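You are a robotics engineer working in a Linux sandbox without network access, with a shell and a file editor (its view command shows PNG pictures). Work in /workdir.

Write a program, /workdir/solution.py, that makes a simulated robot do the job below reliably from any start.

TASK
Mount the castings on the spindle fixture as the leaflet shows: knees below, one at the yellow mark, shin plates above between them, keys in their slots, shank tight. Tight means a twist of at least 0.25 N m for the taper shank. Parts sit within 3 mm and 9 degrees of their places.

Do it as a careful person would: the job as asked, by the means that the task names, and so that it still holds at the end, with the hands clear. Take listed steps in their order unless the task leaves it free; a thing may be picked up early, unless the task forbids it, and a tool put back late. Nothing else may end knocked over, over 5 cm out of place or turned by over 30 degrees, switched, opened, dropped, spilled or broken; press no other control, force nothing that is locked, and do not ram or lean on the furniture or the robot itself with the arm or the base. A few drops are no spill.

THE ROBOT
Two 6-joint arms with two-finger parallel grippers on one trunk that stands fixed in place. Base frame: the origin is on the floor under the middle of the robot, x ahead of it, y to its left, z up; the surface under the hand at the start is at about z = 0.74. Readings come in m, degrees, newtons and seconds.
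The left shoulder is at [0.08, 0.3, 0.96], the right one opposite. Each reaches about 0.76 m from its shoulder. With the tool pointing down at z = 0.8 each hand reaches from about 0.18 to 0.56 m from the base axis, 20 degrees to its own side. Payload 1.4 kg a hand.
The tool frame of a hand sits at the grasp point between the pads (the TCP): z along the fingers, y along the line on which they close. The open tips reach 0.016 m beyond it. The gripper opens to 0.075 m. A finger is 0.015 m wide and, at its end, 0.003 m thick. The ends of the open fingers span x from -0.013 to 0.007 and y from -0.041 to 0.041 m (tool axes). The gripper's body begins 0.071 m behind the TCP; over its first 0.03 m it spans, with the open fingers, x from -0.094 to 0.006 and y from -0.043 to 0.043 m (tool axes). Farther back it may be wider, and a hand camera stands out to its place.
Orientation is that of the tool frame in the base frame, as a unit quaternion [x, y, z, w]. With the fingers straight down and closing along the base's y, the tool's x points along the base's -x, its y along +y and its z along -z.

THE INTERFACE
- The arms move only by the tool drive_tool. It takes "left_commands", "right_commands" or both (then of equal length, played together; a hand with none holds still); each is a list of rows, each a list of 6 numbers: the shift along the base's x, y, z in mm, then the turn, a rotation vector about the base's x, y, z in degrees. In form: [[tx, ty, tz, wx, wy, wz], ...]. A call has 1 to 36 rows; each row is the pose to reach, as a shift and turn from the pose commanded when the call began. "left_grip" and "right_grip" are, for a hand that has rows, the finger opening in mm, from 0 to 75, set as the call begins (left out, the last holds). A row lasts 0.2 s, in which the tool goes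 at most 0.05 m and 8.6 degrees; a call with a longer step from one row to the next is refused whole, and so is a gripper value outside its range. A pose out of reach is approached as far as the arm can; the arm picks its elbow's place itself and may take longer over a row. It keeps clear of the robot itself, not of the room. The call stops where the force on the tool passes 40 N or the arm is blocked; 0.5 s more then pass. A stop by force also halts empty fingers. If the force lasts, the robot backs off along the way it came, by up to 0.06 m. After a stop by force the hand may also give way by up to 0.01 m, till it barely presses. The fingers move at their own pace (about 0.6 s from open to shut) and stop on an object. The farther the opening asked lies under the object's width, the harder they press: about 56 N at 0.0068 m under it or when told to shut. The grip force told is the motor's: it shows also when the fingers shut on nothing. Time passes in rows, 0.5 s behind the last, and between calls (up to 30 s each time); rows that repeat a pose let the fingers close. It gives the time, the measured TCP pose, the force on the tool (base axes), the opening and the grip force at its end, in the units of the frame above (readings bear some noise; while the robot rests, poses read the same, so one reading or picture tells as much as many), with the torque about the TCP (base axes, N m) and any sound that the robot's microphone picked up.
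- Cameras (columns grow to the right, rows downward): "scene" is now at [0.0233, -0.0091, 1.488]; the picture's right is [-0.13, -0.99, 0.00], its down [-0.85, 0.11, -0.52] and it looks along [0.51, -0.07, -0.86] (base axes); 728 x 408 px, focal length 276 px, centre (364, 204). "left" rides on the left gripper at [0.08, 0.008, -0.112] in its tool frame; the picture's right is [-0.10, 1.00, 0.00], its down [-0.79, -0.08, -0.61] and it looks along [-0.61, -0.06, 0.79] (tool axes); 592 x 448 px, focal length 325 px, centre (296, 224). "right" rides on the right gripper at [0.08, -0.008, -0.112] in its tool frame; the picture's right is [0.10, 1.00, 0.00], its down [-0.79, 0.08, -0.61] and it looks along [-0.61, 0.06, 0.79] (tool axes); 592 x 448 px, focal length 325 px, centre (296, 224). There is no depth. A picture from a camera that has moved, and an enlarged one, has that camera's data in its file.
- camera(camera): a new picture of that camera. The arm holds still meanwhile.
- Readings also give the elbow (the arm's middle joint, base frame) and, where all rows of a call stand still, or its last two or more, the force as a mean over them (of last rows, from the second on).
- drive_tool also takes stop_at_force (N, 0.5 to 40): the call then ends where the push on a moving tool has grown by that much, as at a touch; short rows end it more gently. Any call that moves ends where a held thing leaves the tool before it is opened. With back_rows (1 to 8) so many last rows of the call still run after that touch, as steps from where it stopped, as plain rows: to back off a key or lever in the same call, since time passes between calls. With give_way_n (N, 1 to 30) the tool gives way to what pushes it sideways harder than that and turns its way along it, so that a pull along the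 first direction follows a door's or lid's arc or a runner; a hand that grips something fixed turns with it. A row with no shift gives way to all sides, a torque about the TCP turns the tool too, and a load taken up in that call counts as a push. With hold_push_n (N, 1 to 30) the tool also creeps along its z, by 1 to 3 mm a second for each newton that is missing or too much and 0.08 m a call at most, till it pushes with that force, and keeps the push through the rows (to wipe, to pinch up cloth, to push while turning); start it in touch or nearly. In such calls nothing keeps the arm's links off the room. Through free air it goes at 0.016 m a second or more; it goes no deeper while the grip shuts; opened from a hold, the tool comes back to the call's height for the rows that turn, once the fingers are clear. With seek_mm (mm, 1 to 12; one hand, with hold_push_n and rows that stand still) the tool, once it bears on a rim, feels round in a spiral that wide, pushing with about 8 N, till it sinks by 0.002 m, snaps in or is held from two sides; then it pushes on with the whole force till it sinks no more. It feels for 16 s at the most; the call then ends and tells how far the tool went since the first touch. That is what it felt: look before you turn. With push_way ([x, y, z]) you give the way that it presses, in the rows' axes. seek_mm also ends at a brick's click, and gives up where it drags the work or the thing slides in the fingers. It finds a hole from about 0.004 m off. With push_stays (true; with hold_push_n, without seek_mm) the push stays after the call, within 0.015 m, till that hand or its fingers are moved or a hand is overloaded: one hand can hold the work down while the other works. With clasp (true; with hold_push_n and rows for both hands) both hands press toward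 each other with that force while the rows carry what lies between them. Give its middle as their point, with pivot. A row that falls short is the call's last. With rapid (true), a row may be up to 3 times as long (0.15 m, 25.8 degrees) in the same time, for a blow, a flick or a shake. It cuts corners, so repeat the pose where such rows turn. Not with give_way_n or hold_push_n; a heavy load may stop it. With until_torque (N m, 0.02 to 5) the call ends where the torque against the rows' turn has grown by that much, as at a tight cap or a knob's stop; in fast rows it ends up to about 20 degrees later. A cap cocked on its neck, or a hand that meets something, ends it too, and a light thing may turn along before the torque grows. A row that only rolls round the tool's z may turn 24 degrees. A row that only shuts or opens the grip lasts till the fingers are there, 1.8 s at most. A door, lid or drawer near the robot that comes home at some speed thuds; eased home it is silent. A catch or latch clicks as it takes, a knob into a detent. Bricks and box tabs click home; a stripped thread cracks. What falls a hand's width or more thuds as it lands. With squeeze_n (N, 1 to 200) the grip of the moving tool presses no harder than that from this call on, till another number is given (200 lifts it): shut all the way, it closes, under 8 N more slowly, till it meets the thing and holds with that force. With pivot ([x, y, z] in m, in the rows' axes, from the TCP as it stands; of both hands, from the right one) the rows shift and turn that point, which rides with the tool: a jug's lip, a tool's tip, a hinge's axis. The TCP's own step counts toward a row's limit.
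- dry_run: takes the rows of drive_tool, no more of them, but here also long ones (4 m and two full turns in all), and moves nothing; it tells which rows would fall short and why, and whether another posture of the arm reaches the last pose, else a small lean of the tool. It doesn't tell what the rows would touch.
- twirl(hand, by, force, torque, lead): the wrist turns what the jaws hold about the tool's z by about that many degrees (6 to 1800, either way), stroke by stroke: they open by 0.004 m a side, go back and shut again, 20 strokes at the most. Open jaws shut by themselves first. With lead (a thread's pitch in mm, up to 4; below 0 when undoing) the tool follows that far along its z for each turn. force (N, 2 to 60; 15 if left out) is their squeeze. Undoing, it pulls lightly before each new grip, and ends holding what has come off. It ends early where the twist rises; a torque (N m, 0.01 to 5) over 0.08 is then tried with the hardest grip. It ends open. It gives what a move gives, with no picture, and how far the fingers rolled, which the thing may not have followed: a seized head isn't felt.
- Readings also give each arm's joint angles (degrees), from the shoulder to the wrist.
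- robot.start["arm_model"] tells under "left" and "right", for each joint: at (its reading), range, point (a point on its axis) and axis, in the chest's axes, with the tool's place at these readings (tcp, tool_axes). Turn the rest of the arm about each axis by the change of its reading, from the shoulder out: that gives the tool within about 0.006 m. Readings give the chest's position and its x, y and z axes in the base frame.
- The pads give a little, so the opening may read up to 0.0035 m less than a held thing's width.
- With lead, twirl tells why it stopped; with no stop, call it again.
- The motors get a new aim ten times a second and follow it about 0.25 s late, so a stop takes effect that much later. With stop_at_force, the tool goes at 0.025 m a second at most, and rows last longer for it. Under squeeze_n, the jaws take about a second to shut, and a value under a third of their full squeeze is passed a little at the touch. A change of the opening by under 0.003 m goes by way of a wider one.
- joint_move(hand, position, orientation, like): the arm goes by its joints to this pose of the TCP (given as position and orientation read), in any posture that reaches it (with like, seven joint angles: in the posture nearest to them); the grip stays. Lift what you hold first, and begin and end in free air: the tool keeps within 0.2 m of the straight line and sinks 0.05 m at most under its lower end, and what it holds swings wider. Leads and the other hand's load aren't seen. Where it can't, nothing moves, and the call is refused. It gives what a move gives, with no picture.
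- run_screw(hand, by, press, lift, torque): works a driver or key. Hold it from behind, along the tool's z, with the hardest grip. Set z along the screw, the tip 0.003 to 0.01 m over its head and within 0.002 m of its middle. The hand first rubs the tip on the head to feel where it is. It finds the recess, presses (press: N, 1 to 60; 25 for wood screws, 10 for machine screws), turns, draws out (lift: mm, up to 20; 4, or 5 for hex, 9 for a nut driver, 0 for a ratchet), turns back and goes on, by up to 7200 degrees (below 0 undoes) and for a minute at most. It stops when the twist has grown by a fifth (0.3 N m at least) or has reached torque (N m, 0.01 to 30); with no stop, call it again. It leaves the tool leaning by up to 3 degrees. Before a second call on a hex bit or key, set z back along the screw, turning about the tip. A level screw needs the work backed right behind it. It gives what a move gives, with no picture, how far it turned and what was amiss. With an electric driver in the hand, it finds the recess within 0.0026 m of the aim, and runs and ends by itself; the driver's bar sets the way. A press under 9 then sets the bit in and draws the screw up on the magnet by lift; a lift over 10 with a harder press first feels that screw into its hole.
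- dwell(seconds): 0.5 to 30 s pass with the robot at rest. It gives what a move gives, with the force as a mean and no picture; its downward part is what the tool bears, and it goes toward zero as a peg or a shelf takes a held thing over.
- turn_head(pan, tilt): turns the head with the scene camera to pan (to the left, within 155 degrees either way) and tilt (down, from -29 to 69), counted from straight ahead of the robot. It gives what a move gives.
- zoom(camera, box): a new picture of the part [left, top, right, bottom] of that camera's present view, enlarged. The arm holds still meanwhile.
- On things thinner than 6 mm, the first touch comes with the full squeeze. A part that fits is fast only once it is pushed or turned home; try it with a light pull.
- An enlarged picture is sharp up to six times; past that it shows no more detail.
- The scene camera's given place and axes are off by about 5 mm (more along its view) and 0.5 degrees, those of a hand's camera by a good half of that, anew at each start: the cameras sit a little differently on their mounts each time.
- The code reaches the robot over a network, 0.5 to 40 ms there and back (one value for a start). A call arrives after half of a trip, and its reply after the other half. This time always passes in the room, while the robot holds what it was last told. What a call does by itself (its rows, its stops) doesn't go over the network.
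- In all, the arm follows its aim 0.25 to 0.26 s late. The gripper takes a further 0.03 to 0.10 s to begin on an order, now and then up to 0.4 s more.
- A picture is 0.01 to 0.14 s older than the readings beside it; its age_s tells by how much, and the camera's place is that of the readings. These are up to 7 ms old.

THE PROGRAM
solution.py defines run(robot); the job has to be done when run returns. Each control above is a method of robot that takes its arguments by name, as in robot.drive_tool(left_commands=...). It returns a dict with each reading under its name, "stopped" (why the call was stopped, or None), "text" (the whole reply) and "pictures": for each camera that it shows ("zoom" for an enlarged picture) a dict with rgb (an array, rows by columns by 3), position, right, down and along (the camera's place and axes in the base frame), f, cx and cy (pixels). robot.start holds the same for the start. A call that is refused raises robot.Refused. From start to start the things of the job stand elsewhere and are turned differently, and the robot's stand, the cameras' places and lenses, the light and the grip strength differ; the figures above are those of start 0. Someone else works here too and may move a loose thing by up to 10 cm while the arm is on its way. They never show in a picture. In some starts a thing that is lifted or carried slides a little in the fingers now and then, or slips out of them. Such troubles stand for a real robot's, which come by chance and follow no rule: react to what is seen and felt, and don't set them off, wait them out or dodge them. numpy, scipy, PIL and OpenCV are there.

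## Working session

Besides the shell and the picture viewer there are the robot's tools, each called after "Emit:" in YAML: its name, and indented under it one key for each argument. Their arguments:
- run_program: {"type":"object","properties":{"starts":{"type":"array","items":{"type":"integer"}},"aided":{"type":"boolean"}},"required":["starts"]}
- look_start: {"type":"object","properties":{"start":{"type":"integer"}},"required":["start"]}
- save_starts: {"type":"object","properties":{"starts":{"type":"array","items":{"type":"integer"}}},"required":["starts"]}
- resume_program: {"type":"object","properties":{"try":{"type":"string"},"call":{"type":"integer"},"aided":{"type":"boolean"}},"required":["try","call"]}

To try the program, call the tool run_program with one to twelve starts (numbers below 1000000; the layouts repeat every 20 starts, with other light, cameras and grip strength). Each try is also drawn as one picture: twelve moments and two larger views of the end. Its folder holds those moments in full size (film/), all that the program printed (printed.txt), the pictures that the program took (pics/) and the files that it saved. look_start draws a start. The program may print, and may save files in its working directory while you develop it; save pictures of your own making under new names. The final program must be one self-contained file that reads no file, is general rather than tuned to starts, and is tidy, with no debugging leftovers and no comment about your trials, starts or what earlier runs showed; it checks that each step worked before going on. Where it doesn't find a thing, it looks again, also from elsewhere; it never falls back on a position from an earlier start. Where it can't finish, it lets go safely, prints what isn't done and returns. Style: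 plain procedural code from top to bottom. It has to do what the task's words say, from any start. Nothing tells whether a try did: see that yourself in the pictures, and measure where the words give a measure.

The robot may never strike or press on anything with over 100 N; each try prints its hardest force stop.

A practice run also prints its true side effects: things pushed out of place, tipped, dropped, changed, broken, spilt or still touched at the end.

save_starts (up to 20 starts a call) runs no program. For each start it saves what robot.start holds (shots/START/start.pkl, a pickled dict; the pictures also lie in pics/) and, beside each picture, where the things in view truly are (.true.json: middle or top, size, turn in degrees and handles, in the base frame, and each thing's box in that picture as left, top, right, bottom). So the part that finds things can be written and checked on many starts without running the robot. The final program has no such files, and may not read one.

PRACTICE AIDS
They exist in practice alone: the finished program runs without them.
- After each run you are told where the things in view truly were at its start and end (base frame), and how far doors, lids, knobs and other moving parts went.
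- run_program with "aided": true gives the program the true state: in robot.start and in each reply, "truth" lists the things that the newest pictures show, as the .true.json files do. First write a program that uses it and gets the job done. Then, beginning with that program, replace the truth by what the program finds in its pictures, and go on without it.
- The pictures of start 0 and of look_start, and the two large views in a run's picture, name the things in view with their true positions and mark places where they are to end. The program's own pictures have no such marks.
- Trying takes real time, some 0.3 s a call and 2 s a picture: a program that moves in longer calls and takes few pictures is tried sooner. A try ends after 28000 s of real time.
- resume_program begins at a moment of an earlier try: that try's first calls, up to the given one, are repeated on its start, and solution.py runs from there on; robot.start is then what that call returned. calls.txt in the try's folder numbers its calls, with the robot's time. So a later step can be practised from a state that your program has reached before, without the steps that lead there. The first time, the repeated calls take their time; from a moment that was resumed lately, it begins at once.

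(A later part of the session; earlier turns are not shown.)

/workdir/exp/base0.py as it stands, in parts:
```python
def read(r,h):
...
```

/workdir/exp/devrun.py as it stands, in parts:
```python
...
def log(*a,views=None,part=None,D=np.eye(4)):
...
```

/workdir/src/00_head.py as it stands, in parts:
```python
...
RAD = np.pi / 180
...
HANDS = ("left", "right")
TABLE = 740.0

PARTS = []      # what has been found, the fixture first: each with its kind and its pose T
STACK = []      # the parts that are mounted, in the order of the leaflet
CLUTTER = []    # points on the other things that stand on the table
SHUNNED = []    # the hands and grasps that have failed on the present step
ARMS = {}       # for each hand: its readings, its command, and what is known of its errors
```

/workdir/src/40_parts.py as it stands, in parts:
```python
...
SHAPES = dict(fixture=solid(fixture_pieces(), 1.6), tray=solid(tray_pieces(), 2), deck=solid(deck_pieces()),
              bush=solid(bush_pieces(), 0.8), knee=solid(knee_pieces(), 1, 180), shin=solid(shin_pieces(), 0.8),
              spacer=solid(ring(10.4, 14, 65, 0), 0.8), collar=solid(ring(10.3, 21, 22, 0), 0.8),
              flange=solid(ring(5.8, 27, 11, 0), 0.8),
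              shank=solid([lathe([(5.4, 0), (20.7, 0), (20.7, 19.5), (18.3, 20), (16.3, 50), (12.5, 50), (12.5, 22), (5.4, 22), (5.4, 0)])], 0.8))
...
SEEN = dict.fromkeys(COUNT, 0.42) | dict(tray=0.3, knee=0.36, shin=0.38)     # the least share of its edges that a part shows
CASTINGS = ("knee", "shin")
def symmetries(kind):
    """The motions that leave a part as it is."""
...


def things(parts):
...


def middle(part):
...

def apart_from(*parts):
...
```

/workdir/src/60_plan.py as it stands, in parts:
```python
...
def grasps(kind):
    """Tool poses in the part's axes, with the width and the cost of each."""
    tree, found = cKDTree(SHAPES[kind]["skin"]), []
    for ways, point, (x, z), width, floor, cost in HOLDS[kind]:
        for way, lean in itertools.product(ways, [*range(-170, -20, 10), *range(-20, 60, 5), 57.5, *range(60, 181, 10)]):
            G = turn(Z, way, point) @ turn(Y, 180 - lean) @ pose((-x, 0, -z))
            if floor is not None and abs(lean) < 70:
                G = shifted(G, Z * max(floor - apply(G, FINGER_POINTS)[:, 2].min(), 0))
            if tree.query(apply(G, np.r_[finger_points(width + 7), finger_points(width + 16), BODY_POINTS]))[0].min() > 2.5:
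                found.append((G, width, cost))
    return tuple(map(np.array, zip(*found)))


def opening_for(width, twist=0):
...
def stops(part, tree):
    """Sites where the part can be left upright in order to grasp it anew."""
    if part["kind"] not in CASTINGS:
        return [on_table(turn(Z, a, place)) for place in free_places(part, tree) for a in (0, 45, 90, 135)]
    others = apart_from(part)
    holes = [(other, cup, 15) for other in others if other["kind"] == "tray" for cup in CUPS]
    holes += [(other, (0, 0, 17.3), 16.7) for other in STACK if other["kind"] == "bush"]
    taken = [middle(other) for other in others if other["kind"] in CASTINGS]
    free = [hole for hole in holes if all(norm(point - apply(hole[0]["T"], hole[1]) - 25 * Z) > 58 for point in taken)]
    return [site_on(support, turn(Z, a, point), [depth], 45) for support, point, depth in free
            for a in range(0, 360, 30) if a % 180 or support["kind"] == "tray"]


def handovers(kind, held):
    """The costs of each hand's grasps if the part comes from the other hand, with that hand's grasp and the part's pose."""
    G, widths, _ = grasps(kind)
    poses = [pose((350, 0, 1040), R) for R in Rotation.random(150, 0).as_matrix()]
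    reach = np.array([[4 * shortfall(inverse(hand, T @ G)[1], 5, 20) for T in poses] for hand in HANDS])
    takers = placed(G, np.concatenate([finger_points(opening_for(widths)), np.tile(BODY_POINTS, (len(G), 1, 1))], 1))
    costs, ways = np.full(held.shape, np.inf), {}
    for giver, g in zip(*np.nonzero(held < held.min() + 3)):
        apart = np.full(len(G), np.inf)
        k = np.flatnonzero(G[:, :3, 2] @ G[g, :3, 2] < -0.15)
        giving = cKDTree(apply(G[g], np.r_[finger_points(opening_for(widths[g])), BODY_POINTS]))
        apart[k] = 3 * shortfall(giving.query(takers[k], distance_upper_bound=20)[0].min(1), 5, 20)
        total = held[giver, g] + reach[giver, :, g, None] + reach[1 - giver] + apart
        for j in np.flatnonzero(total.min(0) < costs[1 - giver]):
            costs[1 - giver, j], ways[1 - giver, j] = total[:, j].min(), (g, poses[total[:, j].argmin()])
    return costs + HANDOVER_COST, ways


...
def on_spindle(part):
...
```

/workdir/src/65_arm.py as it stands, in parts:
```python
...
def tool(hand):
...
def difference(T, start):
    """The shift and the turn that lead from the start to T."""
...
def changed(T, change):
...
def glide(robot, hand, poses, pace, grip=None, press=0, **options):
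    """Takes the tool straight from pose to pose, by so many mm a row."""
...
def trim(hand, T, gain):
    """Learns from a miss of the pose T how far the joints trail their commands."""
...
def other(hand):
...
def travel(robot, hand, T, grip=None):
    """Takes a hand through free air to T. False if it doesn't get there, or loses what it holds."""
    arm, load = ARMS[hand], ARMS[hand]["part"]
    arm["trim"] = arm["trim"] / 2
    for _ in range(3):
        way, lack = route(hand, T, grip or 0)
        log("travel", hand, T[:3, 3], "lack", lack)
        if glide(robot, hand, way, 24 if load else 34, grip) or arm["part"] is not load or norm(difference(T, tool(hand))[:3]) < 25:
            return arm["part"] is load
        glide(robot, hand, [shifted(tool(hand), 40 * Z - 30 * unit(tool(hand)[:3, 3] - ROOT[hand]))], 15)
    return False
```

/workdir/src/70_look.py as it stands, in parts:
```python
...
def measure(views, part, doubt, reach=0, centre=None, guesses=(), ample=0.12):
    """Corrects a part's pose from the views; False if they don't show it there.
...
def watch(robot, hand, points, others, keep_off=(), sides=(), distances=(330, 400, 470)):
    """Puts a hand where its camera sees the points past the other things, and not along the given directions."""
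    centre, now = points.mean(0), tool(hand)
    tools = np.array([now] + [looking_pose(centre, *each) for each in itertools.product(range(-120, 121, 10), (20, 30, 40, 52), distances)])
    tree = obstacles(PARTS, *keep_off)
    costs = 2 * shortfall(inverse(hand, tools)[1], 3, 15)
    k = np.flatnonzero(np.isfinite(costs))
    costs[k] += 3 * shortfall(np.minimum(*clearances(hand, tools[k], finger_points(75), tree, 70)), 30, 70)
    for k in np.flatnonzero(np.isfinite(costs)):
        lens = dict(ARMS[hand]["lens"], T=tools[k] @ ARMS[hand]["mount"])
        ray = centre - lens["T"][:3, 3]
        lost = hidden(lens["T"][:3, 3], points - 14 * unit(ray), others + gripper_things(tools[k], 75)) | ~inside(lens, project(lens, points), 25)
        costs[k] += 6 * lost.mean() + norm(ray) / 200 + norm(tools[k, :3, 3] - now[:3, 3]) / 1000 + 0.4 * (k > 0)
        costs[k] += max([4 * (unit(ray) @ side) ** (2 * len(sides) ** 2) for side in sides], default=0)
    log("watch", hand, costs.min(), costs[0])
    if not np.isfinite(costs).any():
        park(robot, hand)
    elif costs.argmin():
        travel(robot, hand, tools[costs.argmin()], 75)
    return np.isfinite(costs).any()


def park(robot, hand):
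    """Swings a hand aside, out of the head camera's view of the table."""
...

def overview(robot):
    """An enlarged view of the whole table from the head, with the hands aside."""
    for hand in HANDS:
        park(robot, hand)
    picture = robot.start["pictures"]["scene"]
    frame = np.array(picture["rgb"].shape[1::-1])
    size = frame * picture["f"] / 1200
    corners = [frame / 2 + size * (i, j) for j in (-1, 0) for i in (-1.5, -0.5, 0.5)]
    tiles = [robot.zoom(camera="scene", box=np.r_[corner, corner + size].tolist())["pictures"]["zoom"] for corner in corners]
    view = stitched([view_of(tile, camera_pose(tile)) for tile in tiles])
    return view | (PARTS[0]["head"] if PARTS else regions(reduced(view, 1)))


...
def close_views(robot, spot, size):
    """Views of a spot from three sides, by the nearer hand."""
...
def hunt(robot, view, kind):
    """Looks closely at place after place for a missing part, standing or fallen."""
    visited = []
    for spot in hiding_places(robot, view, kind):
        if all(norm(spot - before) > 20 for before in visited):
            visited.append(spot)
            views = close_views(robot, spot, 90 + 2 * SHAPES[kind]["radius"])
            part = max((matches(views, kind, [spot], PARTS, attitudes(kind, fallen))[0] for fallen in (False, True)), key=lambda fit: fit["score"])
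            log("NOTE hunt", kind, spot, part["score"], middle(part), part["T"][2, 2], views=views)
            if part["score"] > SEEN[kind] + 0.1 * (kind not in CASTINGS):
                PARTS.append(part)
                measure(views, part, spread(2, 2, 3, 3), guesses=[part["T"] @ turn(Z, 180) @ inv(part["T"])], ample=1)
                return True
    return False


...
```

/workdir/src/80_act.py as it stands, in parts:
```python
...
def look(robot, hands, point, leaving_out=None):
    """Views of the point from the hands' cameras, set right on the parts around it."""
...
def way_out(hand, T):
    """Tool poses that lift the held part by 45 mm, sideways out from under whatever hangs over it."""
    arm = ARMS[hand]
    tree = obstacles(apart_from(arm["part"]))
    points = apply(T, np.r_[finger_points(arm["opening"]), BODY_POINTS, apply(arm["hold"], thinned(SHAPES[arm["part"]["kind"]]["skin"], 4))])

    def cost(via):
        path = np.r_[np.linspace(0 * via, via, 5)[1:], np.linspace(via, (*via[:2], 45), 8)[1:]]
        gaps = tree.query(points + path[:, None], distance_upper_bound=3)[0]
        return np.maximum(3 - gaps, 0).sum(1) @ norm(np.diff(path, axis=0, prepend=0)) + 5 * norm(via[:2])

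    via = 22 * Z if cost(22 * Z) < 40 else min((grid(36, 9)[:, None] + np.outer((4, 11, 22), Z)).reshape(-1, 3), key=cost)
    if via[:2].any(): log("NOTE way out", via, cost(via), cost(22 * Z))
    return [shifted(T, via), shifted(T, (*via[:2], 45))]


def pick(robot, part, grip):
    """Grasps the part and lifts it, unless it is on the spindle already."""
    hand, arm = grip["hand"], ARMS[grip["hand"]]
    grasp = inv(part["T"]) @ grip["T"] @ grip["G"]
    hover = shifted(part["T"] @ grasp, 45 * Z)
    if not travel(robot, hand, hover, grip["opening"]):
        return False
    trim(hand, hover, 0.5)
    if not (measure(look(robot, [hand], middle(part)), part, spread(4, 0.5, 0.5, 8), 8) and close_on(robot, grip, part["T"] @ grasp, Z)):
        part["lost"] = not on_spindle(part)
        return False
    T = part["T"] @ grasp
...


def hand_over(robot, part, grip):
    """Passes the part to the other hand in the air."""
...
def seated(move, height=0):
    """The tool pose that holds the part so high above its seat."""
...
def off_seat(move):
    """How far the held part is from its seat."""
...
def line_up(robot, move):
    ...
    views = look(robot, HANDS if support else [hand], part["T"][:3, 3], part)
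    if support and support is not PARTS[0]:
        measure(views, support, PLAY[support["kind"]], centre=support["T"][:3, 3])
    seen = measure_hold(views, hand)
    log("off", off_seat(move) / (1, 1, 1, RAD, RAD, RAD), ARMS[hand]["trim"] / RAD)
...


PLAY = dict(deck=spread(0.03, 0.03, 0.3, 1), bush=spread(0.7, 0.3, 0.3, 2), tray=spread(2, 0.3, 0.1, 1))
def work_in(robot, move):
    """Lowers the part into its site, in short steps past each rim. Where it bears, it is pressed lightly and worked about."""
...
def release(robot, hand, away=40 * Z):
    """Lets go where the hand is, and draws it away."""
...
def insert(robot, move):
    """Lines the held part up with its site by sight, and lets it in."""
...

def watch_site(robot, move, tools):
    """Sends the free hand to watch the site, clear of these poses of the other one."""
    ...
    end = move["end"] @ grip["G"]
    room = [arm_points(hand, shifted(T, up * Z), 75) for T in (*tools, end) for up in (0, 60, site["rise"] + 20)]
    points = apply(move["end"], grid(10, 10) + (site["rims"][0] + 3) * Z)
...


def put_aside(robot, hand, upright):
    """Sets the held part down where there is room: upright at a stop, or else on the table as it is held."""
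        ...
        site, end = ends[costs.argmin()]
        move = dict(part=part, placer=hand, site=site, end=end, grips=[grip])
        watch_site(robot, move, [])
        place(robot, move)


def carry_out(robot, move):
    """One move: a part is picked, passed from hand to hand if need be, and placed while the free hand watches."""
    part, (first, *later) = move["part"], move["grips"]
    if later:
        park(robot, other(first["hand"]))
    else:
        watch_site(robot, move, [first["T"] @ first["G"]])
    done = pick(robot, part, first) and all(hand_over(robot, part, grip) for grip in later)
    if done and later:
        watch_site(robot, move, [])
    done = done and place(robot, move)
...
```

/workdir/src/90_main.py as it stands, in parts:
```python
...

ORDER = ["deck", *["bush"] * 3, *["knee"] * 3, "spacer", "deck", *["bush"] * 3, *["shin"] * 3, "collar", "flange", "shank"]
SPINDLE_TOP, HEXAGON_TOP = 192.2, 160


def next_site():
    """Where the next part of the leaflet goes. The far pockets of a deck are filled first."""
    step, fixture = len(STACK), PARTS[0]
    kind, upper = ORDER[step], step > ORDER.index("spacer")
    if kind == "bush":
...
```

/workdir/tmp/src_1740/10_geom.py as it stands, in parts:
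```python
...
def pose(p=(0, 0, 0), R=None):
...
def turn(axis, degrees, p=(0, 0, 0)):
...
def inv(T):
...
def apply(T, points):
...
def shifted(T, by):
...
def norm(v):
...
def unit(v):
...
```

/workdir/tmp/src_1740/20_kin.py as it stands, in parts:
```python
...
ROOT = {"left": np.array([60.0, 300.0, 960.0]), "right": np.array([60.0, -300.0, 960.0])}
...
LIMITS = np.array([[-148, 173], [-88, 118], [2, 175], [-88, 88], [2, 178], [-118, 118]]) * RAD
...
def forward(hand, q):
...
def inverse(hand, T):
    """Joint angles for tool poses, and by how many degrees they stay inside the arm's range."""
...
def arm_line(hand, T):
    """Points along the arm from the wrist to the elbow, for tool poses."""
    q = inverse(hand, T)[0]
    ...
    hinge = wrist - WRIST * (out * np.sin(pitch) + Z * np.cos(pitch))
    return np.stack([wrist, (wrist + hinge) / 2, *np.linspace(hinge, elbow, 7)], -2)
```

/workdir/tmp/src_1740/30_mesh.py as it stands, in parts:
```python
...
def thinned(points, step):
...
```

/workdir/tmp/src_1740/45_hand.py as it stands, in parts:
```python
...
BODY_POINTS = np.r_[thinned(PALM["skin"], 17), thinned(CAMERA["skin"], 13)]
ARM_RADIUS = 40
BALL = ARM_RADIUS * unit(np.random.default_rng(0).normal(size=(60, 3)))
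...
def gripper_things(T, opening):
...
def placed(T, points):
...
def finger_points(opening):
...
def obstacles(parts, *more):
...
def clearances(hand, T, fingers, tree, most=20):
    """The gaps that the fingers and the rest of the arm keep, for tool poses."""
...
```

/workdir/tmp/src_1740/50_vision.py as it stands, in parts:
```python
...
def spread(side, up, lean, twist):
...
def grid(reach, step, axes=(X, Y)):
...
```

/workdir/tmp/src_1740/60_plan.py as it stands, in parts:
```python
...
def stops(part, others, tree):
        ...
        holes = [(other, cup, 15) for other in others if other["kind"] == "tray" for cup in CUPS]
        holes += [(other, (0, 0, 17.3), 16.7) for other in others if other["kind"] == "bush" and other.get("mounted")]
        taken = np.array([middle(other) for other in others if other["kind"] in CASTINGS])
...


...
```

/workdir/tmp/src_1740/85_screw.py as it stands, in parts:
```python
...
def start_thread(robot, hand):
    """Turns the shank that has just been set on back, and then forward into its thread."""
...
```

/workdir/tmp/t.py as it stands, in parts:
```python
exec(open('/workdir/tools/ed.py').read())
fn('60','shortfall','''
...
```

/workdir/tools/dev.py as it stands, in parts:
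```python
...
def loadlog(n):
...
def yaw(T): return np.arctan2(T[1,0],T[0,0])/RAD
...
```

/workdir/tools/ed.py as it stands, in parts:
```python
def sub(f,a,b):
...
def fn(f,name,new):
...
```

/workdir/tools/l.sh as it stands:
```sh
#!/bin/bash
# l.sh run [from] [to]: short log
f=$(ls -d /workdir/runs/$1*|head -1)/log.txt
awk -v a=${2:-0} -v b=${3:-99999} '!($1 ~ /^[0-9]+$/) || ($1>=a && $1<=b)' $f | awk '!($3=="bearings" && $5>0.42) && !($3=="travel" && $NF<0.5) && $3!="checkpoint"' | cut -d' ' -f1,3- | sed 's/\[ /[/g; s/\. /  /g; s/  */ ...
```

View /workdir/tmp/a.png

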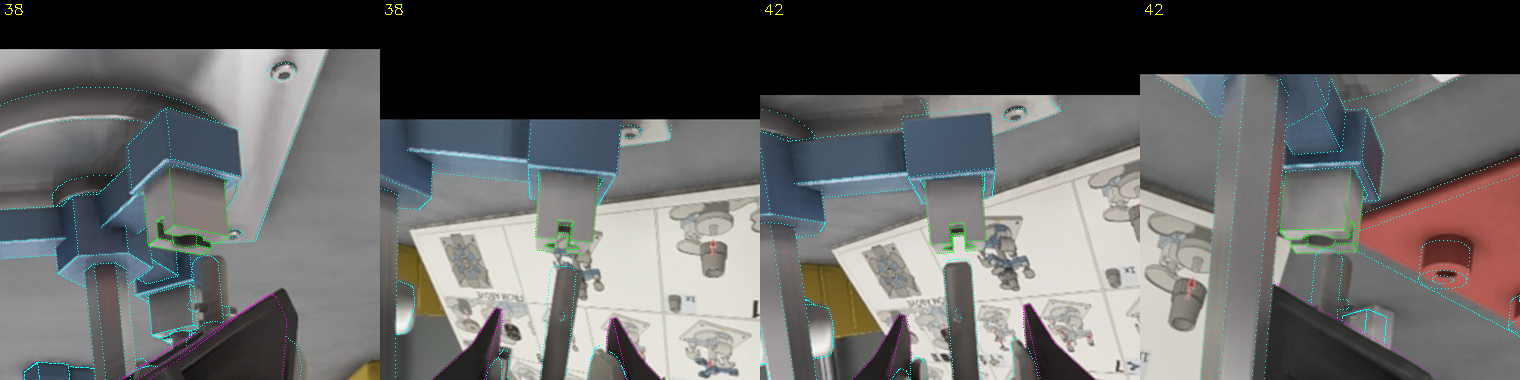

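```bash
cd /workdir && ls runs/023_start20 | grep -v -E '^(v[0-9]|state)' ; cat > tmp/q.py <<'E'
exec(open('/workdir/tools/dev.py').read())
L=loadlog((23,20)); seen={}
for n,name,kw,o,dt in L:
    for t in o.get('truth') or []:
        seen[t['name']]=(n,t)
for k,(n,t) in sorted(seen.items()): print(n,{a:b for a,b in t.items() if a not in('box','boxes','camera')})
E
timeout 200 python3 tmp/q.py | cut -c1-260
```

```text
calls.txt
film
film.png
log.pkl
log.txt
pics
printed.txt
solution.py
883 {'name': 'collar', 'centre': [0.498, -0.1, 0.896], 'size': [0.042, 0.042, 0.022], 'yaw': -124.0, 'tilt': 0, 'foot_top_z': [0.885, 0.907]}
883 {'name': 'small knee casting', 'centre': [0.529, -0.038, 0.819], 'size': [0.051, 0.049, 0.066], 'yaw': 153.0, 'tilt': 2, 'foot_top_z': [0.785, 0.853]}
883 {'name': 'small shin plate', 'centre': [0.463, -0.04, 0.898], 'size': [0.059, 0.037, 0.044], 'yaw': -147.0, 'tilt': 0, 'foot_top_z': [0.876, 0.92]}
883 {'name': 'socket bush', 'centre': [0.535, -0.158, 0.791], 'size': [0.024, 0.019, 0.034], 'yaw': -147.0, 'tilt': 0, 'foot_top_z': [0.774, 0.808]}
883 {'name': 'spacer tube', 'centre': [0.498, -0.101, 0.827], 'size': [0.028, 0.028, 0.065], 'yaw': -130.0, 'tilt': 0, 'foot_top_z': [0.795, 0.86]}
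883 {'name': 'star deck', 'centre': [0.491, -0.089, 0.872], 'size': [0.159, 0.137, 0.025], 'yaw': -149.0, 'tilt': 0, 'foot_top_z': [0.86, 0.885]}
```

```bash
cd /workdir && cat > tools/truth.py <<'E'
# truth.py run start : true offsets of mounted parts (last truth of each)
exec(open('/workdir/tools/dev.py').read())
L=loadlog((int(sys.argv[1]),int(sys.argv[2])))
T=[(n,o['truth']) for n,name,kw,o,dt in L if o.get('truth')]
names=sorted({t['name'] for n,tr in T for t in tr}); print(names)
fx=[t for n,tr in T for t in tr if 'fixture' in t['name'] or 'spindle' in t['name']][:1]; print(fx)
for t in T[-1][1]: print(t['name'],t['centre'],t['yaw'],t['tilt'],t['foot_top_z'])
E
timeout 200 python3 tools/truth.py 23 20 | cut -c1-300
```

```text
['collar', 'small knee casting', 'small shin plate', 'socket bush', 'spacer tube', 'star deck']
[]
star deck [0.505, -0.111, 0.782] 33.0 0 [0.77, 0.795]
socket bush [0.43, -0.104, 0.791] -87.0 0 [0.774, 0.808]
small knee casting [0.429, -0.104, 0.819] -88.0 3 [0.785, 0.854]
socket bush [0.464, -0.042, 0.881] 31.0 0 [0.864, 0.898]
small knee casting [0.535, -0.159, 0.819] 33.0 3 [0.785, 0.854]
socket bush [0.529, -0.039, 0.791] 153.0 0 [0.774, 0.808]
small knee casting [0.529, -0.038, 0.819] 153.0 2 [0.785, 0.853]
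star deck [0.491, -0.089, 0.872] -149.0 0 [0.86, 0.885]
socket bush [0.566, -0.099, 0.881] -89.0 0 [0.864, 0.898]
small shin plate [0.567, -0.099, 0.898] 93.0 0 [0.876, 0.92]
socket bush [0.465, -0.16, 0.881] -29.0 0 [0.864, 0.898]
small shin plate [0.465, -0.161, 0.898] -30.0 0 [0.876, 0.92]
socket bush [0.535, -0.158, 0.791] -147.0 0 [0.774, 0.808]
small shin plate [0.463, -0.04, 0.898] -147.0 0 [0.876, 0.92]
spacer tube [0.498, -0.101, 0.827] -130.0 0 [0.795, 0.86]
collar [0.498, -0.1, 0.896] -124.0 0 [0.885, 0.907]
```

View /workdir/runs/023_start20/film.png

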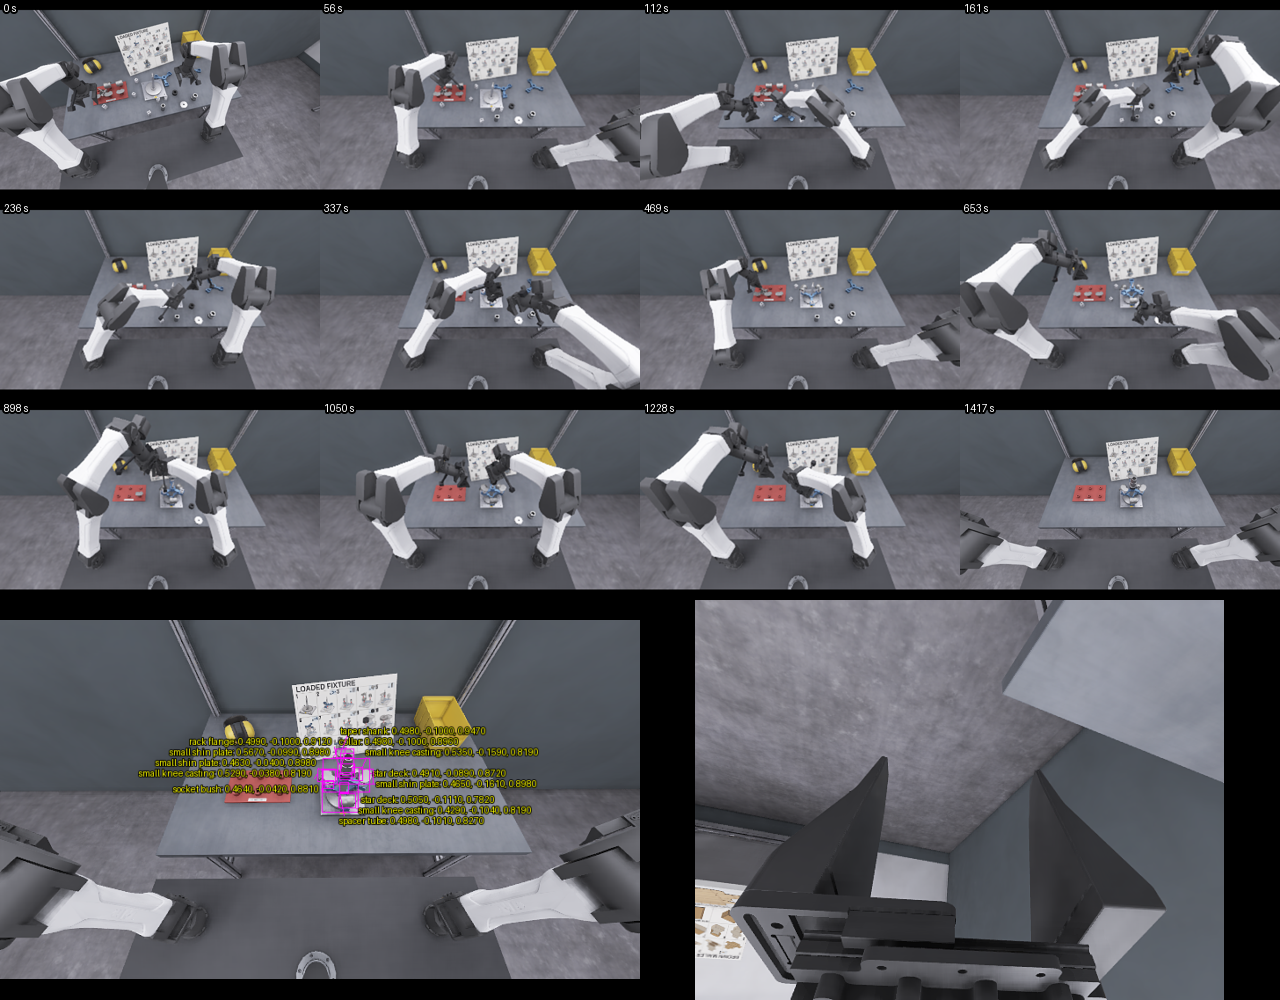

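```bash
cd /workdir && grep -h "PLACED deck" runs/0{13,14,17,18,19,23}*/log.txt | cut -c1-90; cat > tmp/q.py <<'E'
exec(open('/workdir/tools/dev.py').read())
for d in sorted(glob.glob('runs/0[12]*')):
    S=sorted(glob.glob(d+'/state*.pkl'),key=lambda x:int(x.split('state')[1][:-4]))
    if not S: continue
    try: P,C,A,St,_=pickle.load(open(S[-1],'rb'))
    except Exception as e: continue
    if len(St)<3: continue
    L=loadlog((int(d[5:8]),int(d.split('start')[1])))
    hist={}
    for n,name,kw,o,dt in L:
        for t in o.get('truth') or []:
            if 'deck' in t['name'] and norm(np.array(t['centre'][:2])*1000-P[0]['T'][:2,3])<20 and min(abs(t['centre'][2]-z) for z in (.782,.872))<.004:
                h=hist.setdefault(t['centre'][2]>.8,[]); y=(t['yaw']-yaw(P[0]['T']))%60-30
                if not h or h[-1][1]!=round(y,1): h.append((n,round(y,1)))
    print(d,'fixture yaw %.1f'%yaw(P[0]['T']),{k:[(a,float(b)) for a,b in v] for k,v in hist.items()})
E
timeout 250 python3 tmp/q.py | cut -c1-600
```

```text
52 98 PLACED deck [-0. -0.1 0.3] [-0.1 -0. -0.5]
272 426 PLACED deck [ 0.2 -0.1 0.8] [ 0.5 0.4 -0.2]
64 124 PLACED deck [0.1 0.2 0.5] [ 0.1 -0. -0.4]
293 463 PLACED deck [-0.2 -0.2 0.4] [ 0.6 -0.3 0.2]
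55 101 PLACED deck [-0. 0. 0.1] [-0. -0.1 -1. ]
330 522 PLACED deck [ 0.2 -0.2 0.5] [ 0.1 -0.7 -0.9]
53 111 PLACED deck [ 1.2 -0. 0.3] [-0.1 0. 0. ]
49 116 PLACED deck [-3.1 -2.2 -0.4] [ 0.2 -0. -0.5]
81 178 PLACED deck [ 1.8 0.3 -0.1] [ 0. -0. 0.5]
349 608 PLACED deck [0.2 0.1 1.1] [-0.1 0.1 -0. ]
64 138 PLACED deck [ 2. 0.1 -0.1] [0. 0. 0.3]
runs/013_start17 fixture yaw 0.5 {False: [(42, -0.5), (48, -1.5), (68, -0.5), (90, -1.5), (114, -0.5), (137, -1.5), (163, -0.5)]}
runs/014_start17 fixture yaw 0.5 {False: [(231, -0.5)], True: [(267, -0.5), (306, -1.5), (307, -0.5), (328, 0.5), (329, -0.5), (351, -1.5), (374, -0.5), (416, -1.5)]}
runs/016_start17 fixture yaw 0.5 {False: [(520, -3.5)]}
runs/017_start1 fixture yaw 0.5 {False: [(54, -0.5), (60, -1.5), (80, -0.5), (82, -1.5), (83, 0.5), (125, -0.5), (154, -1.5), (161, -0.5), (174, -3.5), (184, -2.5)], True: [(287, -0.5), (346, 0.5), (372, -0.5), (392, 0.5)]}
runs/017_start4 fixture yaw 0.1 {False: [(45, -0.1), (49, -1.1), (90, -0.1), (110, 0.9), (132, -1.1), (153, -0.1)], True: [(325, -0.1), (344, -2.1), (345, -1.1), (347, 0.9), (364, -0.1), (368, 1.9), (385, 2.9), (386, 1.9), (426, 2.9), (428, 1.9), (431, 0.9), (435, 1.9), (444, 0.9), (466, -0.1), (487, 1.9)]}
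runs/017_start6 fixture yaw 0.3 {True: [(44, -0.3)], False: [(47, -0.3), (83, 2.7), (85, -1.3), (86, 1.7), (105, -0.3), (107, 2.7), (109, -0.3), (133, 1.7), (134, -0.3), (195, 0.7), (235, -0.3), (255, -1.3)]}
runs/023_start20 fixture yaw 0.6 {True: [(344, -0.6), (395, 0.4), (397, -0.6), (419, -1.6), (420, -0.6), (421, 0.4), (439, -0.6), (573, 0.4)]}
runs/023_start22 fixture yaw 0.7 {True: [(52, -0.7)], False: [(56, -0.7), (90, 0.3), (91, -3.7), (92, 0.3), (109, -0.7), (114, 2.3), (115, 1.3), (116, 0.3), (134, 1.3), (186, 2.3), (190, 1.3), (254, 0.3), (255, -0.7), (256, 2.3), (257, 1.3), (268, -3.7), (269, -0.7), (278, -3.7), (279, 2.3), (300, -2.7), (301, -3.7), (387, -2.7), (399, -0.7), (406, -3.7), (408, -4.7), (409, -3.7), (410, -4.7), (411, -3.7), (414, -2.7), (478, -3.7), (574, -2.7), (575, -3.7), (598, -2.7), (599, -3.7), (662, -2.7)]}
```

```bash
cd /workdir && tools/l.sh 023_start22 345 560 | grep -vE "watch|down|settled|lifted| off " | cut -c1-130 | head -70; timeout 100 python3 tools/v.py 023_start22 53 3 380
```

```text
345 survey [('knee', 1)] #54
354 NOTE hunt knee [543.6 -140.1 773 ] 0.4 [585.5 -139.3 759.3] 0.1 #55
354 measure knee 0.24 [0.8 -3.5 2 ] [-0.1 -0.2 -10.7] #56
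354 MOVE 5 knee l>r stop 14.78 10.0 [582.6 41.8 772.5] tilt 15.42
357 measure knee 0.73 [0.2 0.9 -2.9] [0 -0.5 0.4] #57
362 width 9.2 10.0 [0.4 1.4 1.3]
368 measure knee 0.56 [0.3 1.3 1.4] [-0.8 0.7 -0.2] #58
368 measure knee 0.56 [0 -0 -0.] [-0.2 0.1 0.1] #59
371 measure knee 0.55 [-0 0 0.] [0.5 -0 -0.1] #60
371 measure knee 0.55 [0 -0 -0.] [-0.1 -0 -0 ] #61
374 width 50.5 50.6 [0.3 1.1 0.1]
384 bearings left 0.38 [-0.6 -0.4 1.6] [0.1 -0.1 -0.5] reach 7.55
384 measure bush 0.51 [0.5 3.7 -0.4] [-0.5 -0.2 -6.1] #62
384 measure knee 0.53 [-1.4 1.8 -4 ] [-2.2 -0.1 1.3] #63
393 bearings left 0.42 [-0.1 0.6 0.5] [-0.1 0.1 -0 ] reach 2.36
393 measure knee 0.57 [0.7 0.1 0.9] [1.4 0.5 -1.6] #64
393 PLACED knee [0.4 0.9 0.9] [1.4 0.5 -1.6]
393 MOVE 5 knee r goal 4.09 48.0 [483.2 -87.7 822.5] tilt 49.87
396 bearings right 0.42 [0.8 -0.1 0.6] [0 0.5 -0.5] reach 4.59
396 measure knee 0.53 [-2.6 -2 0.5] [0.2 -1.3 0.6] #65
398 width 47.5 48.0 [-0.1 0.4 -0.5]
403 measure bush 0.21 [2.4 -1.1 0.7] [0.4 0.3 1.9] #66
403 measure knee 0.6 [1.8 -1 -0.2] [-0.5 -0.1 -1.3] #67
407 eased [-12.8 1.2 4.5 -0.7 3.3 1.1]
409 eased [-5.8 5.2 3.5 -0.1 1 0.9]
411 eased [-5.4 6 2.7 0.2 0.8 0.9]
416 measure knee 0.21 [3.9 4 0.4] [-0.9 0.8 2.1] #68
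419 bearings right 0.4 [-0.6 1.2 0.2] [-0.5 -0.1 -0 ] reach 4.36
426 measure knee 0.15 [-3.6 6.7 7.7] [-1.6 6.7 2 ] #69
426 NOTE failed
433 survey [('knee', 1)] #70
435 bearings left 0.42 [-2.1 1.3 1.5] [0.1 0 -0.4] reach 5.37
442 NOTE hunt knee [636.6 16.1 773 ] 0.58 [665.4 14.1 772.3] -0.86 #71
442 measure knee 0.46 [-0 -0.1 -0.2] [0.1 -0 -0.1] #72
442 MOVE 5 knee r>l goal 13.1 10.0 [665.4 14 772.1] tilt 59.87
445 measure knee 0.55 [-0.3 -0.1 0.2] [0.1 0.4 -0.3] #73
450 width 9.1 10.0 [1.8 2.4 3.8]
456 measure knee 0.49 [-4.1 3.1 -1.9] [1.3 2.2 -1.1] #74
456 measure knee 0.47 [-0.1 -0.1 0.1] [0.2 0.7 -0.1] #75
459 measure knee 0.52 [-0.4 -0.1 0 ] [-0.2 -0.5 -0.1] #76
459 measure knee 0.56 [0 0 0.] [-0.1 -0.1 -0 ] #77
463 width 48.0 48.0 [0.3 0.3 -1.8]
473 bearings right 0.37 [0.7 0.7 0.9] [0.1 -0 -0.2] reach 5.43
473 measure bush 0.17 [1.3 -0.7 -0 ] [-0.2 0.1 1.2] #78
473 measure knee 0.63 [-2.3 1 0.1] [-0.4 1.9 1.2] #79
478 eased [-14.1 9.6 2 2.6 3.5 -0.1]
484 bearings left 0.41 [-2.9 2.8 0.4] [0.2 0.1 -0.9] reach 4.35
484 bearings right 0.35 [-0.3 0.2 -0.1] [-0.1 0.1 -0.2] reach 2.17
484 measure knee 0.19 [-0 -1.9 -1.5] [0.1 -1.7 6.7] #80
487 bearings right 0.37 [0.8 0.4 -0 ] [-0.1 -0.2 -0 ] reach 4.83
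490 bearings right 0.4 [-0.2 -0.1 -0.2] [-0.1 0.1 0.1] reach 6.79
494 measure knee 0.11 [0.6 1.5 -0.6] [0.6 -0.5 3.9] #81
494 NOTE failed
501 survey [('knee', 1)] #82
510 NOTE hunt knee [519.3 45.3 773 ] 0.55 [541.4 29 765.6] 0.02 #83
510 measure knee 0.41 [0.6 0.5 -0.2] [0.5 -0.2 2.8] #84
510 MOVE 5 knee r>l stop 17.88 10.0 [542 29.5 765.3] tilt 30.78
513 measure knee 0.55 [-0.2 -0.1 1.2] [-1.7 -0.1 -3.7] #85
517 width 0.0 10.0 [-0.2 -1 0 ]
519 NOTE failed
526 survey [('knee', 1)] #86
535 NOTE hunt knee [520 45.3 773 ] 0.61 [546.8 28.3 761.4] 0.33 #87
535 measure knee 0.53 [0.2 -0 -0 ] [0.1 -0.1 0.1] #88
535 MOVE 5 knee l stop 20.43 48.0 [546.9 28.3 761.4] tilt 60.94
538 bearings left 0.42 [2.1 -3.7 1.8] [-0.2 -0.3 -0.2] reach 4.81
538 measure knee 0.56 [0.6 0.3 -1 ] [0.6 0 0.4] #89
542 width 48.3 48.0 [-1 -0.2 2.7]
548 bearings right 0.35 [0.2 0.5 0.8] [0.9 0.1 -0.4] reach 6.34
548 measure bush 0.46 [-0.5 2.7 0.8] [-0.5 0.4 2.1] #90
548 measure knee 0.5 [-1.4 -1.3 -1.7] [-2.7 8.7 2.5] #91
```

View /workdir/tmp/a.png

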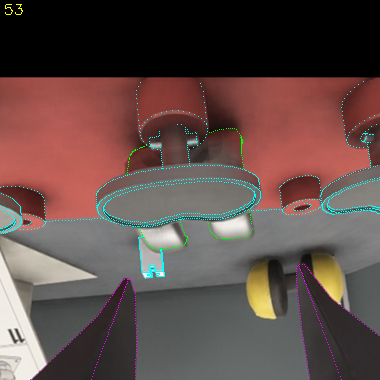

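```bash
cd /workdir && cp -r src tmp/src_1900
cat > tmp/e.py <<'E'
exec(open('/workdir/tools/ed.py').read())
sub('00','''PARTS = []      # what has been found, the fixture first: each with its kind and its pose T
STACK = []      # the parts that are mounted, in the order of the leaflet
CLUTTER = []    # points on the other things that stand on the table
SHUNNED = []    # the hands and grasps that have failed on the present step
ARMS = {}       # for each hand: its readings, its command, and what is known of its errors
''','''ORDER = ["deck", *["bush"] * 3, *["knee"] * 3, "spacer", "deck", *["bush"] * 3, *["shin"] * 3, "collar", "flange", "shank"]

PARTS = []                      # what has been found, the fixture first: each with its kind and its pose T
STACK = [None] * len(ORDER)     # for each step of the leaflet, the part that is mounted
CLUTTER = []                    # points on the other things that stand on the table
SHUNNED = []                    # the hands and grasps that have failed on the present step
ARMS = {}                       # for each hand: its readings, its command, and what is known of its errors
''')
sub('00','TABLE = 740.0\n\n','TABLE = 740.0\n')
sub('20','''    return np.stack([wrist, (wrist + hinge) / 2,''','''    motor = wrist + 42 * (Z * np.sin(pitch) - out * np.cos(pitch))
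    return np.stack([motor, wrist, (wrist + hinge) / 2,''')
sub('20','from the wrist to the elbow','from the wrist\'s motor to the elbow')
fn('45','arm_points','''
def hand_points(opening=75):
    return np.r_[finger_points(opening), BODY_POINTS]


def arm_points(hand, T):
    return np.r_[apply(T, hand_points()), (arm_line(hand, T)[:, None] + BALL).reshape(-1, 3)]
''')
sub('60','np.r_[finger_points(width + 7), finger_points(width + 16), BODY_POINTS]','np.r_[finger_points(width + 7), hand_points(width + 16)]')
sub('60','np.r_[finger_points(opening_for(widths[g])), BODY_POINTS]','hand_points(opening_for(widths[g]))')
sub('60','for other in STACK if other["kind"] == "bush"]','for other in others if other["kind"] == "bush" and other.get("mounted")]')
fn('65','route','''
def arms_gap(hand, tools):
    """How far the arm keeps from the other one in each of these tool poses, up to 50 mm."""
    tree = cKDTree(arm_points(other(hand), tool(other(hand))))
    hand_gap = tree.query(placed(tools, hand_points()), distance_upper_bound=50)[0].min(-1)
    return np.minimum(hand_gap, tree.query(arm_line(hand, tools))[0].min(-1) - ARM_RADIUS).clip(max=50)


def route(hand, T, opening=0):
    """Tool poses on a short way to T that keeps clear of everything."""
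    arm, start = ARMS[hand], tool(hand)
    tree = obstacles(apart_from(arm["part"]), arm_points(other(hand), tool(other(hand))))
    probes = finger_points(max(opening, arm["opening"]))
    if arm["part"]:
        probes = np.r_[probes, apply(arm["hold"], thinned(SHAPES[arm["part"]["kind"]]["skin"], 9))]
    vias = [[np.clip(inverse(hand, shifted(end, up * Z - back * unit((end[:3, 3] - ROOT[hand]) * (1, 1, 0))))[0], *LIMITS.T)
             for up, back in ((0, 0), (35, 8), (80, 20), (150, 50), (230, 110), (30, 60), (90, 130))] for end in (start, T)]
    ways = [np.array([vias[0][0], a, b, vias[1][0]]) for a, b in itertools.product(*vias)]
    spans = [norm(np.diff(way, axis=0) * (450, 350, 300, 200, 170, 100)) for way in ways]
    best = (np.inf, None, None)
    for span, way in sorted(zip(spans, ways), key=lambda pair: pair[0].sum()):
        if span.sum() < best[0]:
            q = np.concatenate([np.linspace(a, b, int(length / 25) + 2)[1:] for a, b, length in zip(way, way[1:], span)])
            tools = np.array([forward(hand, each) for each in [way[0], *q]])
            gaps = np.array([*clearances(hand, tools, probes, tree, 25), arms_gap(hand, tools) / 2])
            wanted = np.minimum(*(gaps[:, [k]] + 0.3 * norm(tools[:, :3, 3] - tools[k, :3, 3]) for k in (0, -1)))
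            lack = np.maximum(1 - (gaps + 1) / np.clip(wanted, 3, 25), 0)
            cost = span.sum() + 1500 * lack.max() ** 2 + 100 * (lack ** 2).sum()
            if cost < best[0]:
                best = (cost, tools[1:], lack.max(1))
    log("travel", hand, T[:3, 3], "lack", best[2][2], best[2][:2].max())
    return best[1]
''')
sub('65','''        way, lack = route(hand, T, grip or 0)
        log("travel", hand, T[:3, 3], "lack", lack)
        if glide(robot, hand, way, 24 if load else 34, grip) or arm["part"] is not load or norm(difference(T, tool(hand))[:3]) < 25:''','''        arrived = glide(robot, hand, route(hand, T, grip or 0), 24 if load else 34, grip)
        if arrived or arm["part"] is not load or norm(difference(T, tool(hand))[:3]) < 25:''')
sub('70','''    tree = obstacles(PARTS, *keep_off)
''','''    tree = obstacles(PARTS, *(arm_points(other(hand), T) for T in (tool(other(hand)), *keep_off)))
''')
sub('70','''past the other things, and not along the given directions."""''','''past the other things, and not along the given directions.

    It keeps off the other arm, also in the given poses of that arm's tool."""''')
sub('70','tree, 70)), 30, 70)','tree, 80)), 42, 80)')
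sub('70','''    if not np.isfinite(costs).any():
        park(robot, hand)
    elif costs.argmin():
        travel(robot, hand, tools[costs.argmin()], 75)
    return np.isfinite(costs).any()
''','''    for k in costs.argsort()[:min(np.isfinite(costs).sum(), 30)]:
        if k == 0:
            return
        if arms_gap(hand, route(hand, tools[k], 75)).min() > min(35, arms_gap(hand, now) - 3):
            travel(robot, hand, tools[k], 75)
            return
    park(robot, hand)
''')
sub('70','''def overview(robot):''','''def make_way(robot, hand, T, further=()):
    """Sends the other hand aside if it is in this one's way to T, or of its further poses."""
    if arms_gap(hand, np.array([T, *further])).min() < 40 or arms_gap(hand, route(hand, T)).min() < 35:
        park(robot, other(hand))


def overview(robot):''')
sub('70','''            if part["score"] > SEEN[kind] + 0.1 * (kind not in CASTINGS):
                PARTS.append(part)
                measure(views, part, spread(2, 2, 3, 3), guesses=[part["T"] @ turn(Z, 180) @ inv(part["T"])], ample=1)
                return True''','''            reversed_ = part["T"] @ turn(Z, 180) @ inv(part["T"])
            if part["score"] > SEEN[kind] + 0.1 * (kind not in CASTINGS) and measure(views, part, spread(2, 2, 3, 3), guesses=[reversed_], ample=1):
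                PARTS.append(part)
                return True'''.replace('reversed_','half_turn'))
sub('80','''    """Tool poses that lift the held part by 45 mm, sideways out from under whatever hangs over it."""''','''    """Tool poses that lift the held part by 45 mm; a fallen one goes sideways out from under whatever hangs over it."""''')
sub('80','np.r_[finger_points(arm["opening"]), BODY_POINTS, apply','np.r_[hand_points(arm["opening"]), apply')
sub('80','''    via = 22 * Z if cost(22 * Z) < 40 else min((grid(36, 9)[:, None] + np.outer((4, 11, 22), Z)).reshape(-1, 3), key=cost)
''','''    via = 22 * Z
    if arm["part"]["T"][2, 2] < 0.9 and cost(via) > 40:
        via = min((grid(36, 9)[:, None] + np.outer((4, 11, 22), Z)).reshape(-1, 3), key=cost)
''')
sub('80','''    if not travel(robot, hand, hover, grip["opening"]):''','''    make_way(robot, hand, hover, [part["T"] @ grasp])
    if not travel(robot, hand, hover, grip["opening"]):''')
sub('80','''    if support and support is not PARTS[0]:
        measure(views, support, PLAY[support["kind"]], centre=support["T"][:3, 3])
''','''    if support and support is not PARTS[0] and not measure(views, support, PLAY[support["kind"]], 3, support["T"][:3, 3]):
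        support["lost"] = True
        return False
''')
fn('80','sits','''
def sits(robot, part, site, wanted, views):
    """Measures where the part has come to rest, from more sides if the views don't show it. True if it is down at the wanted pose."""
    guesses, part["T"] = [part["T"] @ inv(wanted), *(pose(rim * Z) for rim in site["rims"] if rim > 0)], wanted
    how = dict(part=part, doubt=spread(1, 1.5, 1.5, 4), reach=5, guesses=guesses)
    part["lost"] = not (measure(views, **how) or measure(close_views(robot, middle(part), 200), **how)) and "dropped"
    off = difference(part["T"], wanted)
    log("PLACED", part["kind"], off[:3], off[3:] / RAD)
    is_round = len(symmetries(part["kind"])) > 3
    if part["lost"] or norm(off[:2]) > 5 or not -6 < off[2] < 2.7 or norm(off[3:5] if is_round else off[3:]) > 7.5 * RAD:
        return False
    if site["support"] is PARTS[0]:
        part["T"] = changed(site["T"], off * (0, 0, part["kind"] == "shank", 0, 0, 1))
    return True
''')
fn('80','place','''
def watch_site(robot, move):
    """Sends the free hand to watch the site."""
    hand, site = move["placer"], move["site"]
    points = apply(move["end"], grid(10, 10)) + (site["rims"][0] + 3) * Z
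    around = things(apart_from(move["part"])) + gripper_things(seated(move, site["rims"][0] + 5), ARMS[hand]["width"])
    own_side = unit(move["end"][:3, 3] - (seated(move) @ ARMS[hand]["mount"])[:3, 3])
    watch(robot, other(hand), np.r_[points, points + 15 * Z], around, [seated(move, up) for up in (0, 60, site["rise"] + 20)], [own_side])


def place(robot, move):
    """Brings the held part to its site and lets go of it there. If it doesn't go in at all, the hand keeps it."""
    hand, part, site, arm = move["placer"], move["part"], move["site"], ARMS[move["placer"]]
    move["seat"] = inv(site["support"]["T"]) @ move["end"] if site["support"] else move["end"]
    if not (on_spindle(part) and site["support"] is PARTS[0]):
        make_way(robot, hand, seated(move, site["rise"]), [seated(move)])
        if not travel(robot, hand, seated(move, site["rise"])):
            return False
        trim(hand, seated(move, site["rise"]), 0.7)
    if site["support"]:
        watch_site(robot, move)
    if not insert(robot, move) and arm["part"]:
        if not site["support"]:
            work_in(robot, move)
        elif off_seat(move)[2] > site["rims"][0] - 4:
            glide(robot, hand, [shifted(tool(hand), 25 * Z)], 8)
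            return False
    if arm["part"] and part["kind"] == "shank" and site["support"]:
        start_thread(robot, hand)
    release(robot, hand)
    wanted = seated(move) @ arm["hold"]
    return sits(robot, part, site, wanted, look(robot, HANDS if site["support"] else [hand], apply(wanted, SHAPES[part["kind"]]["middle"]), part))
''')
s=open('/workdir/src/80_act.py').read()
i=s.index('def watch_site(robot, move, tools)'); j=s.index('def put_aside'); open('/workdir/src/80_act.py','w').write(s[:i]+s[j:])
sub('80','''        move = dict(part=part, placer=hand, site=site, end=end, grips=[grip])
        watch_site(robot, move, [])
        place(robot, move)''','''        place(robot, dict(part=part, placer=hand, site=site, end=end, grips=[grip]))''')
fn('80','carry_out','''
def carry_out(robot, move):
    """One move: a part is picked, passed from hand to hand if need be, and placed."""
    part, (first, *later) = move["part"], move["grips"]
    done = pick(robot, part, first) and all(hand_over(robot, part, grip) for grip in later) and place(robot, move)
    for hand, upright in itertools.product(HANDS, (True, False)):
        if ARMS[hand]["part"]:
            put_aside(robot, hand, upright)
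    return done
''')
E
python3 tmp/e.py; grep -n "arm_points\|watch(" src/*.py | cut -c1-170
```

```text
src/45_hand.py:41:def arm_points(hand, T):
src/65_arm.py:165:    tree = cKDTree(arm_points(other(hand), tool(other(hand))))
src/65_arm.py:173:    tree = obstacles(apart_from(arm["part"]), arm_points(other(hand), tool(other(hand))))
src/70_look.py:96:def watch(robot, hand, points, others, keep_off=(), sides=(), distances=(330, 400, 470)):
src/70_look.py:102:    tree = obstacles(PARTS, *(arm_points(other(hand), T) for T in (tool(other(hand)), *keep_off)))
src/70_look.py:185:    watch(robot, hand, grid(25, 25) + spot, things(PARTS), (), sides, (260, 320, 400))
src/80_act.py:216:    watch(robot, other(hand), np.r_[points, points + 15 * Z], around, [seated(move, up) for up in (0, 60, site["rise"] + 20)], [own_side])
src/85_screw.py:51:    room = [arm_points(hand, shifted(T, up * Z), 75) for T in tools[::4] for up in (0, 60)]
src/85_screw.py:52:    watch(robot, other(hand), apply(shank["T"], grid(15, 15) + 8 * Z), things(apart_from(shank)), room)
```

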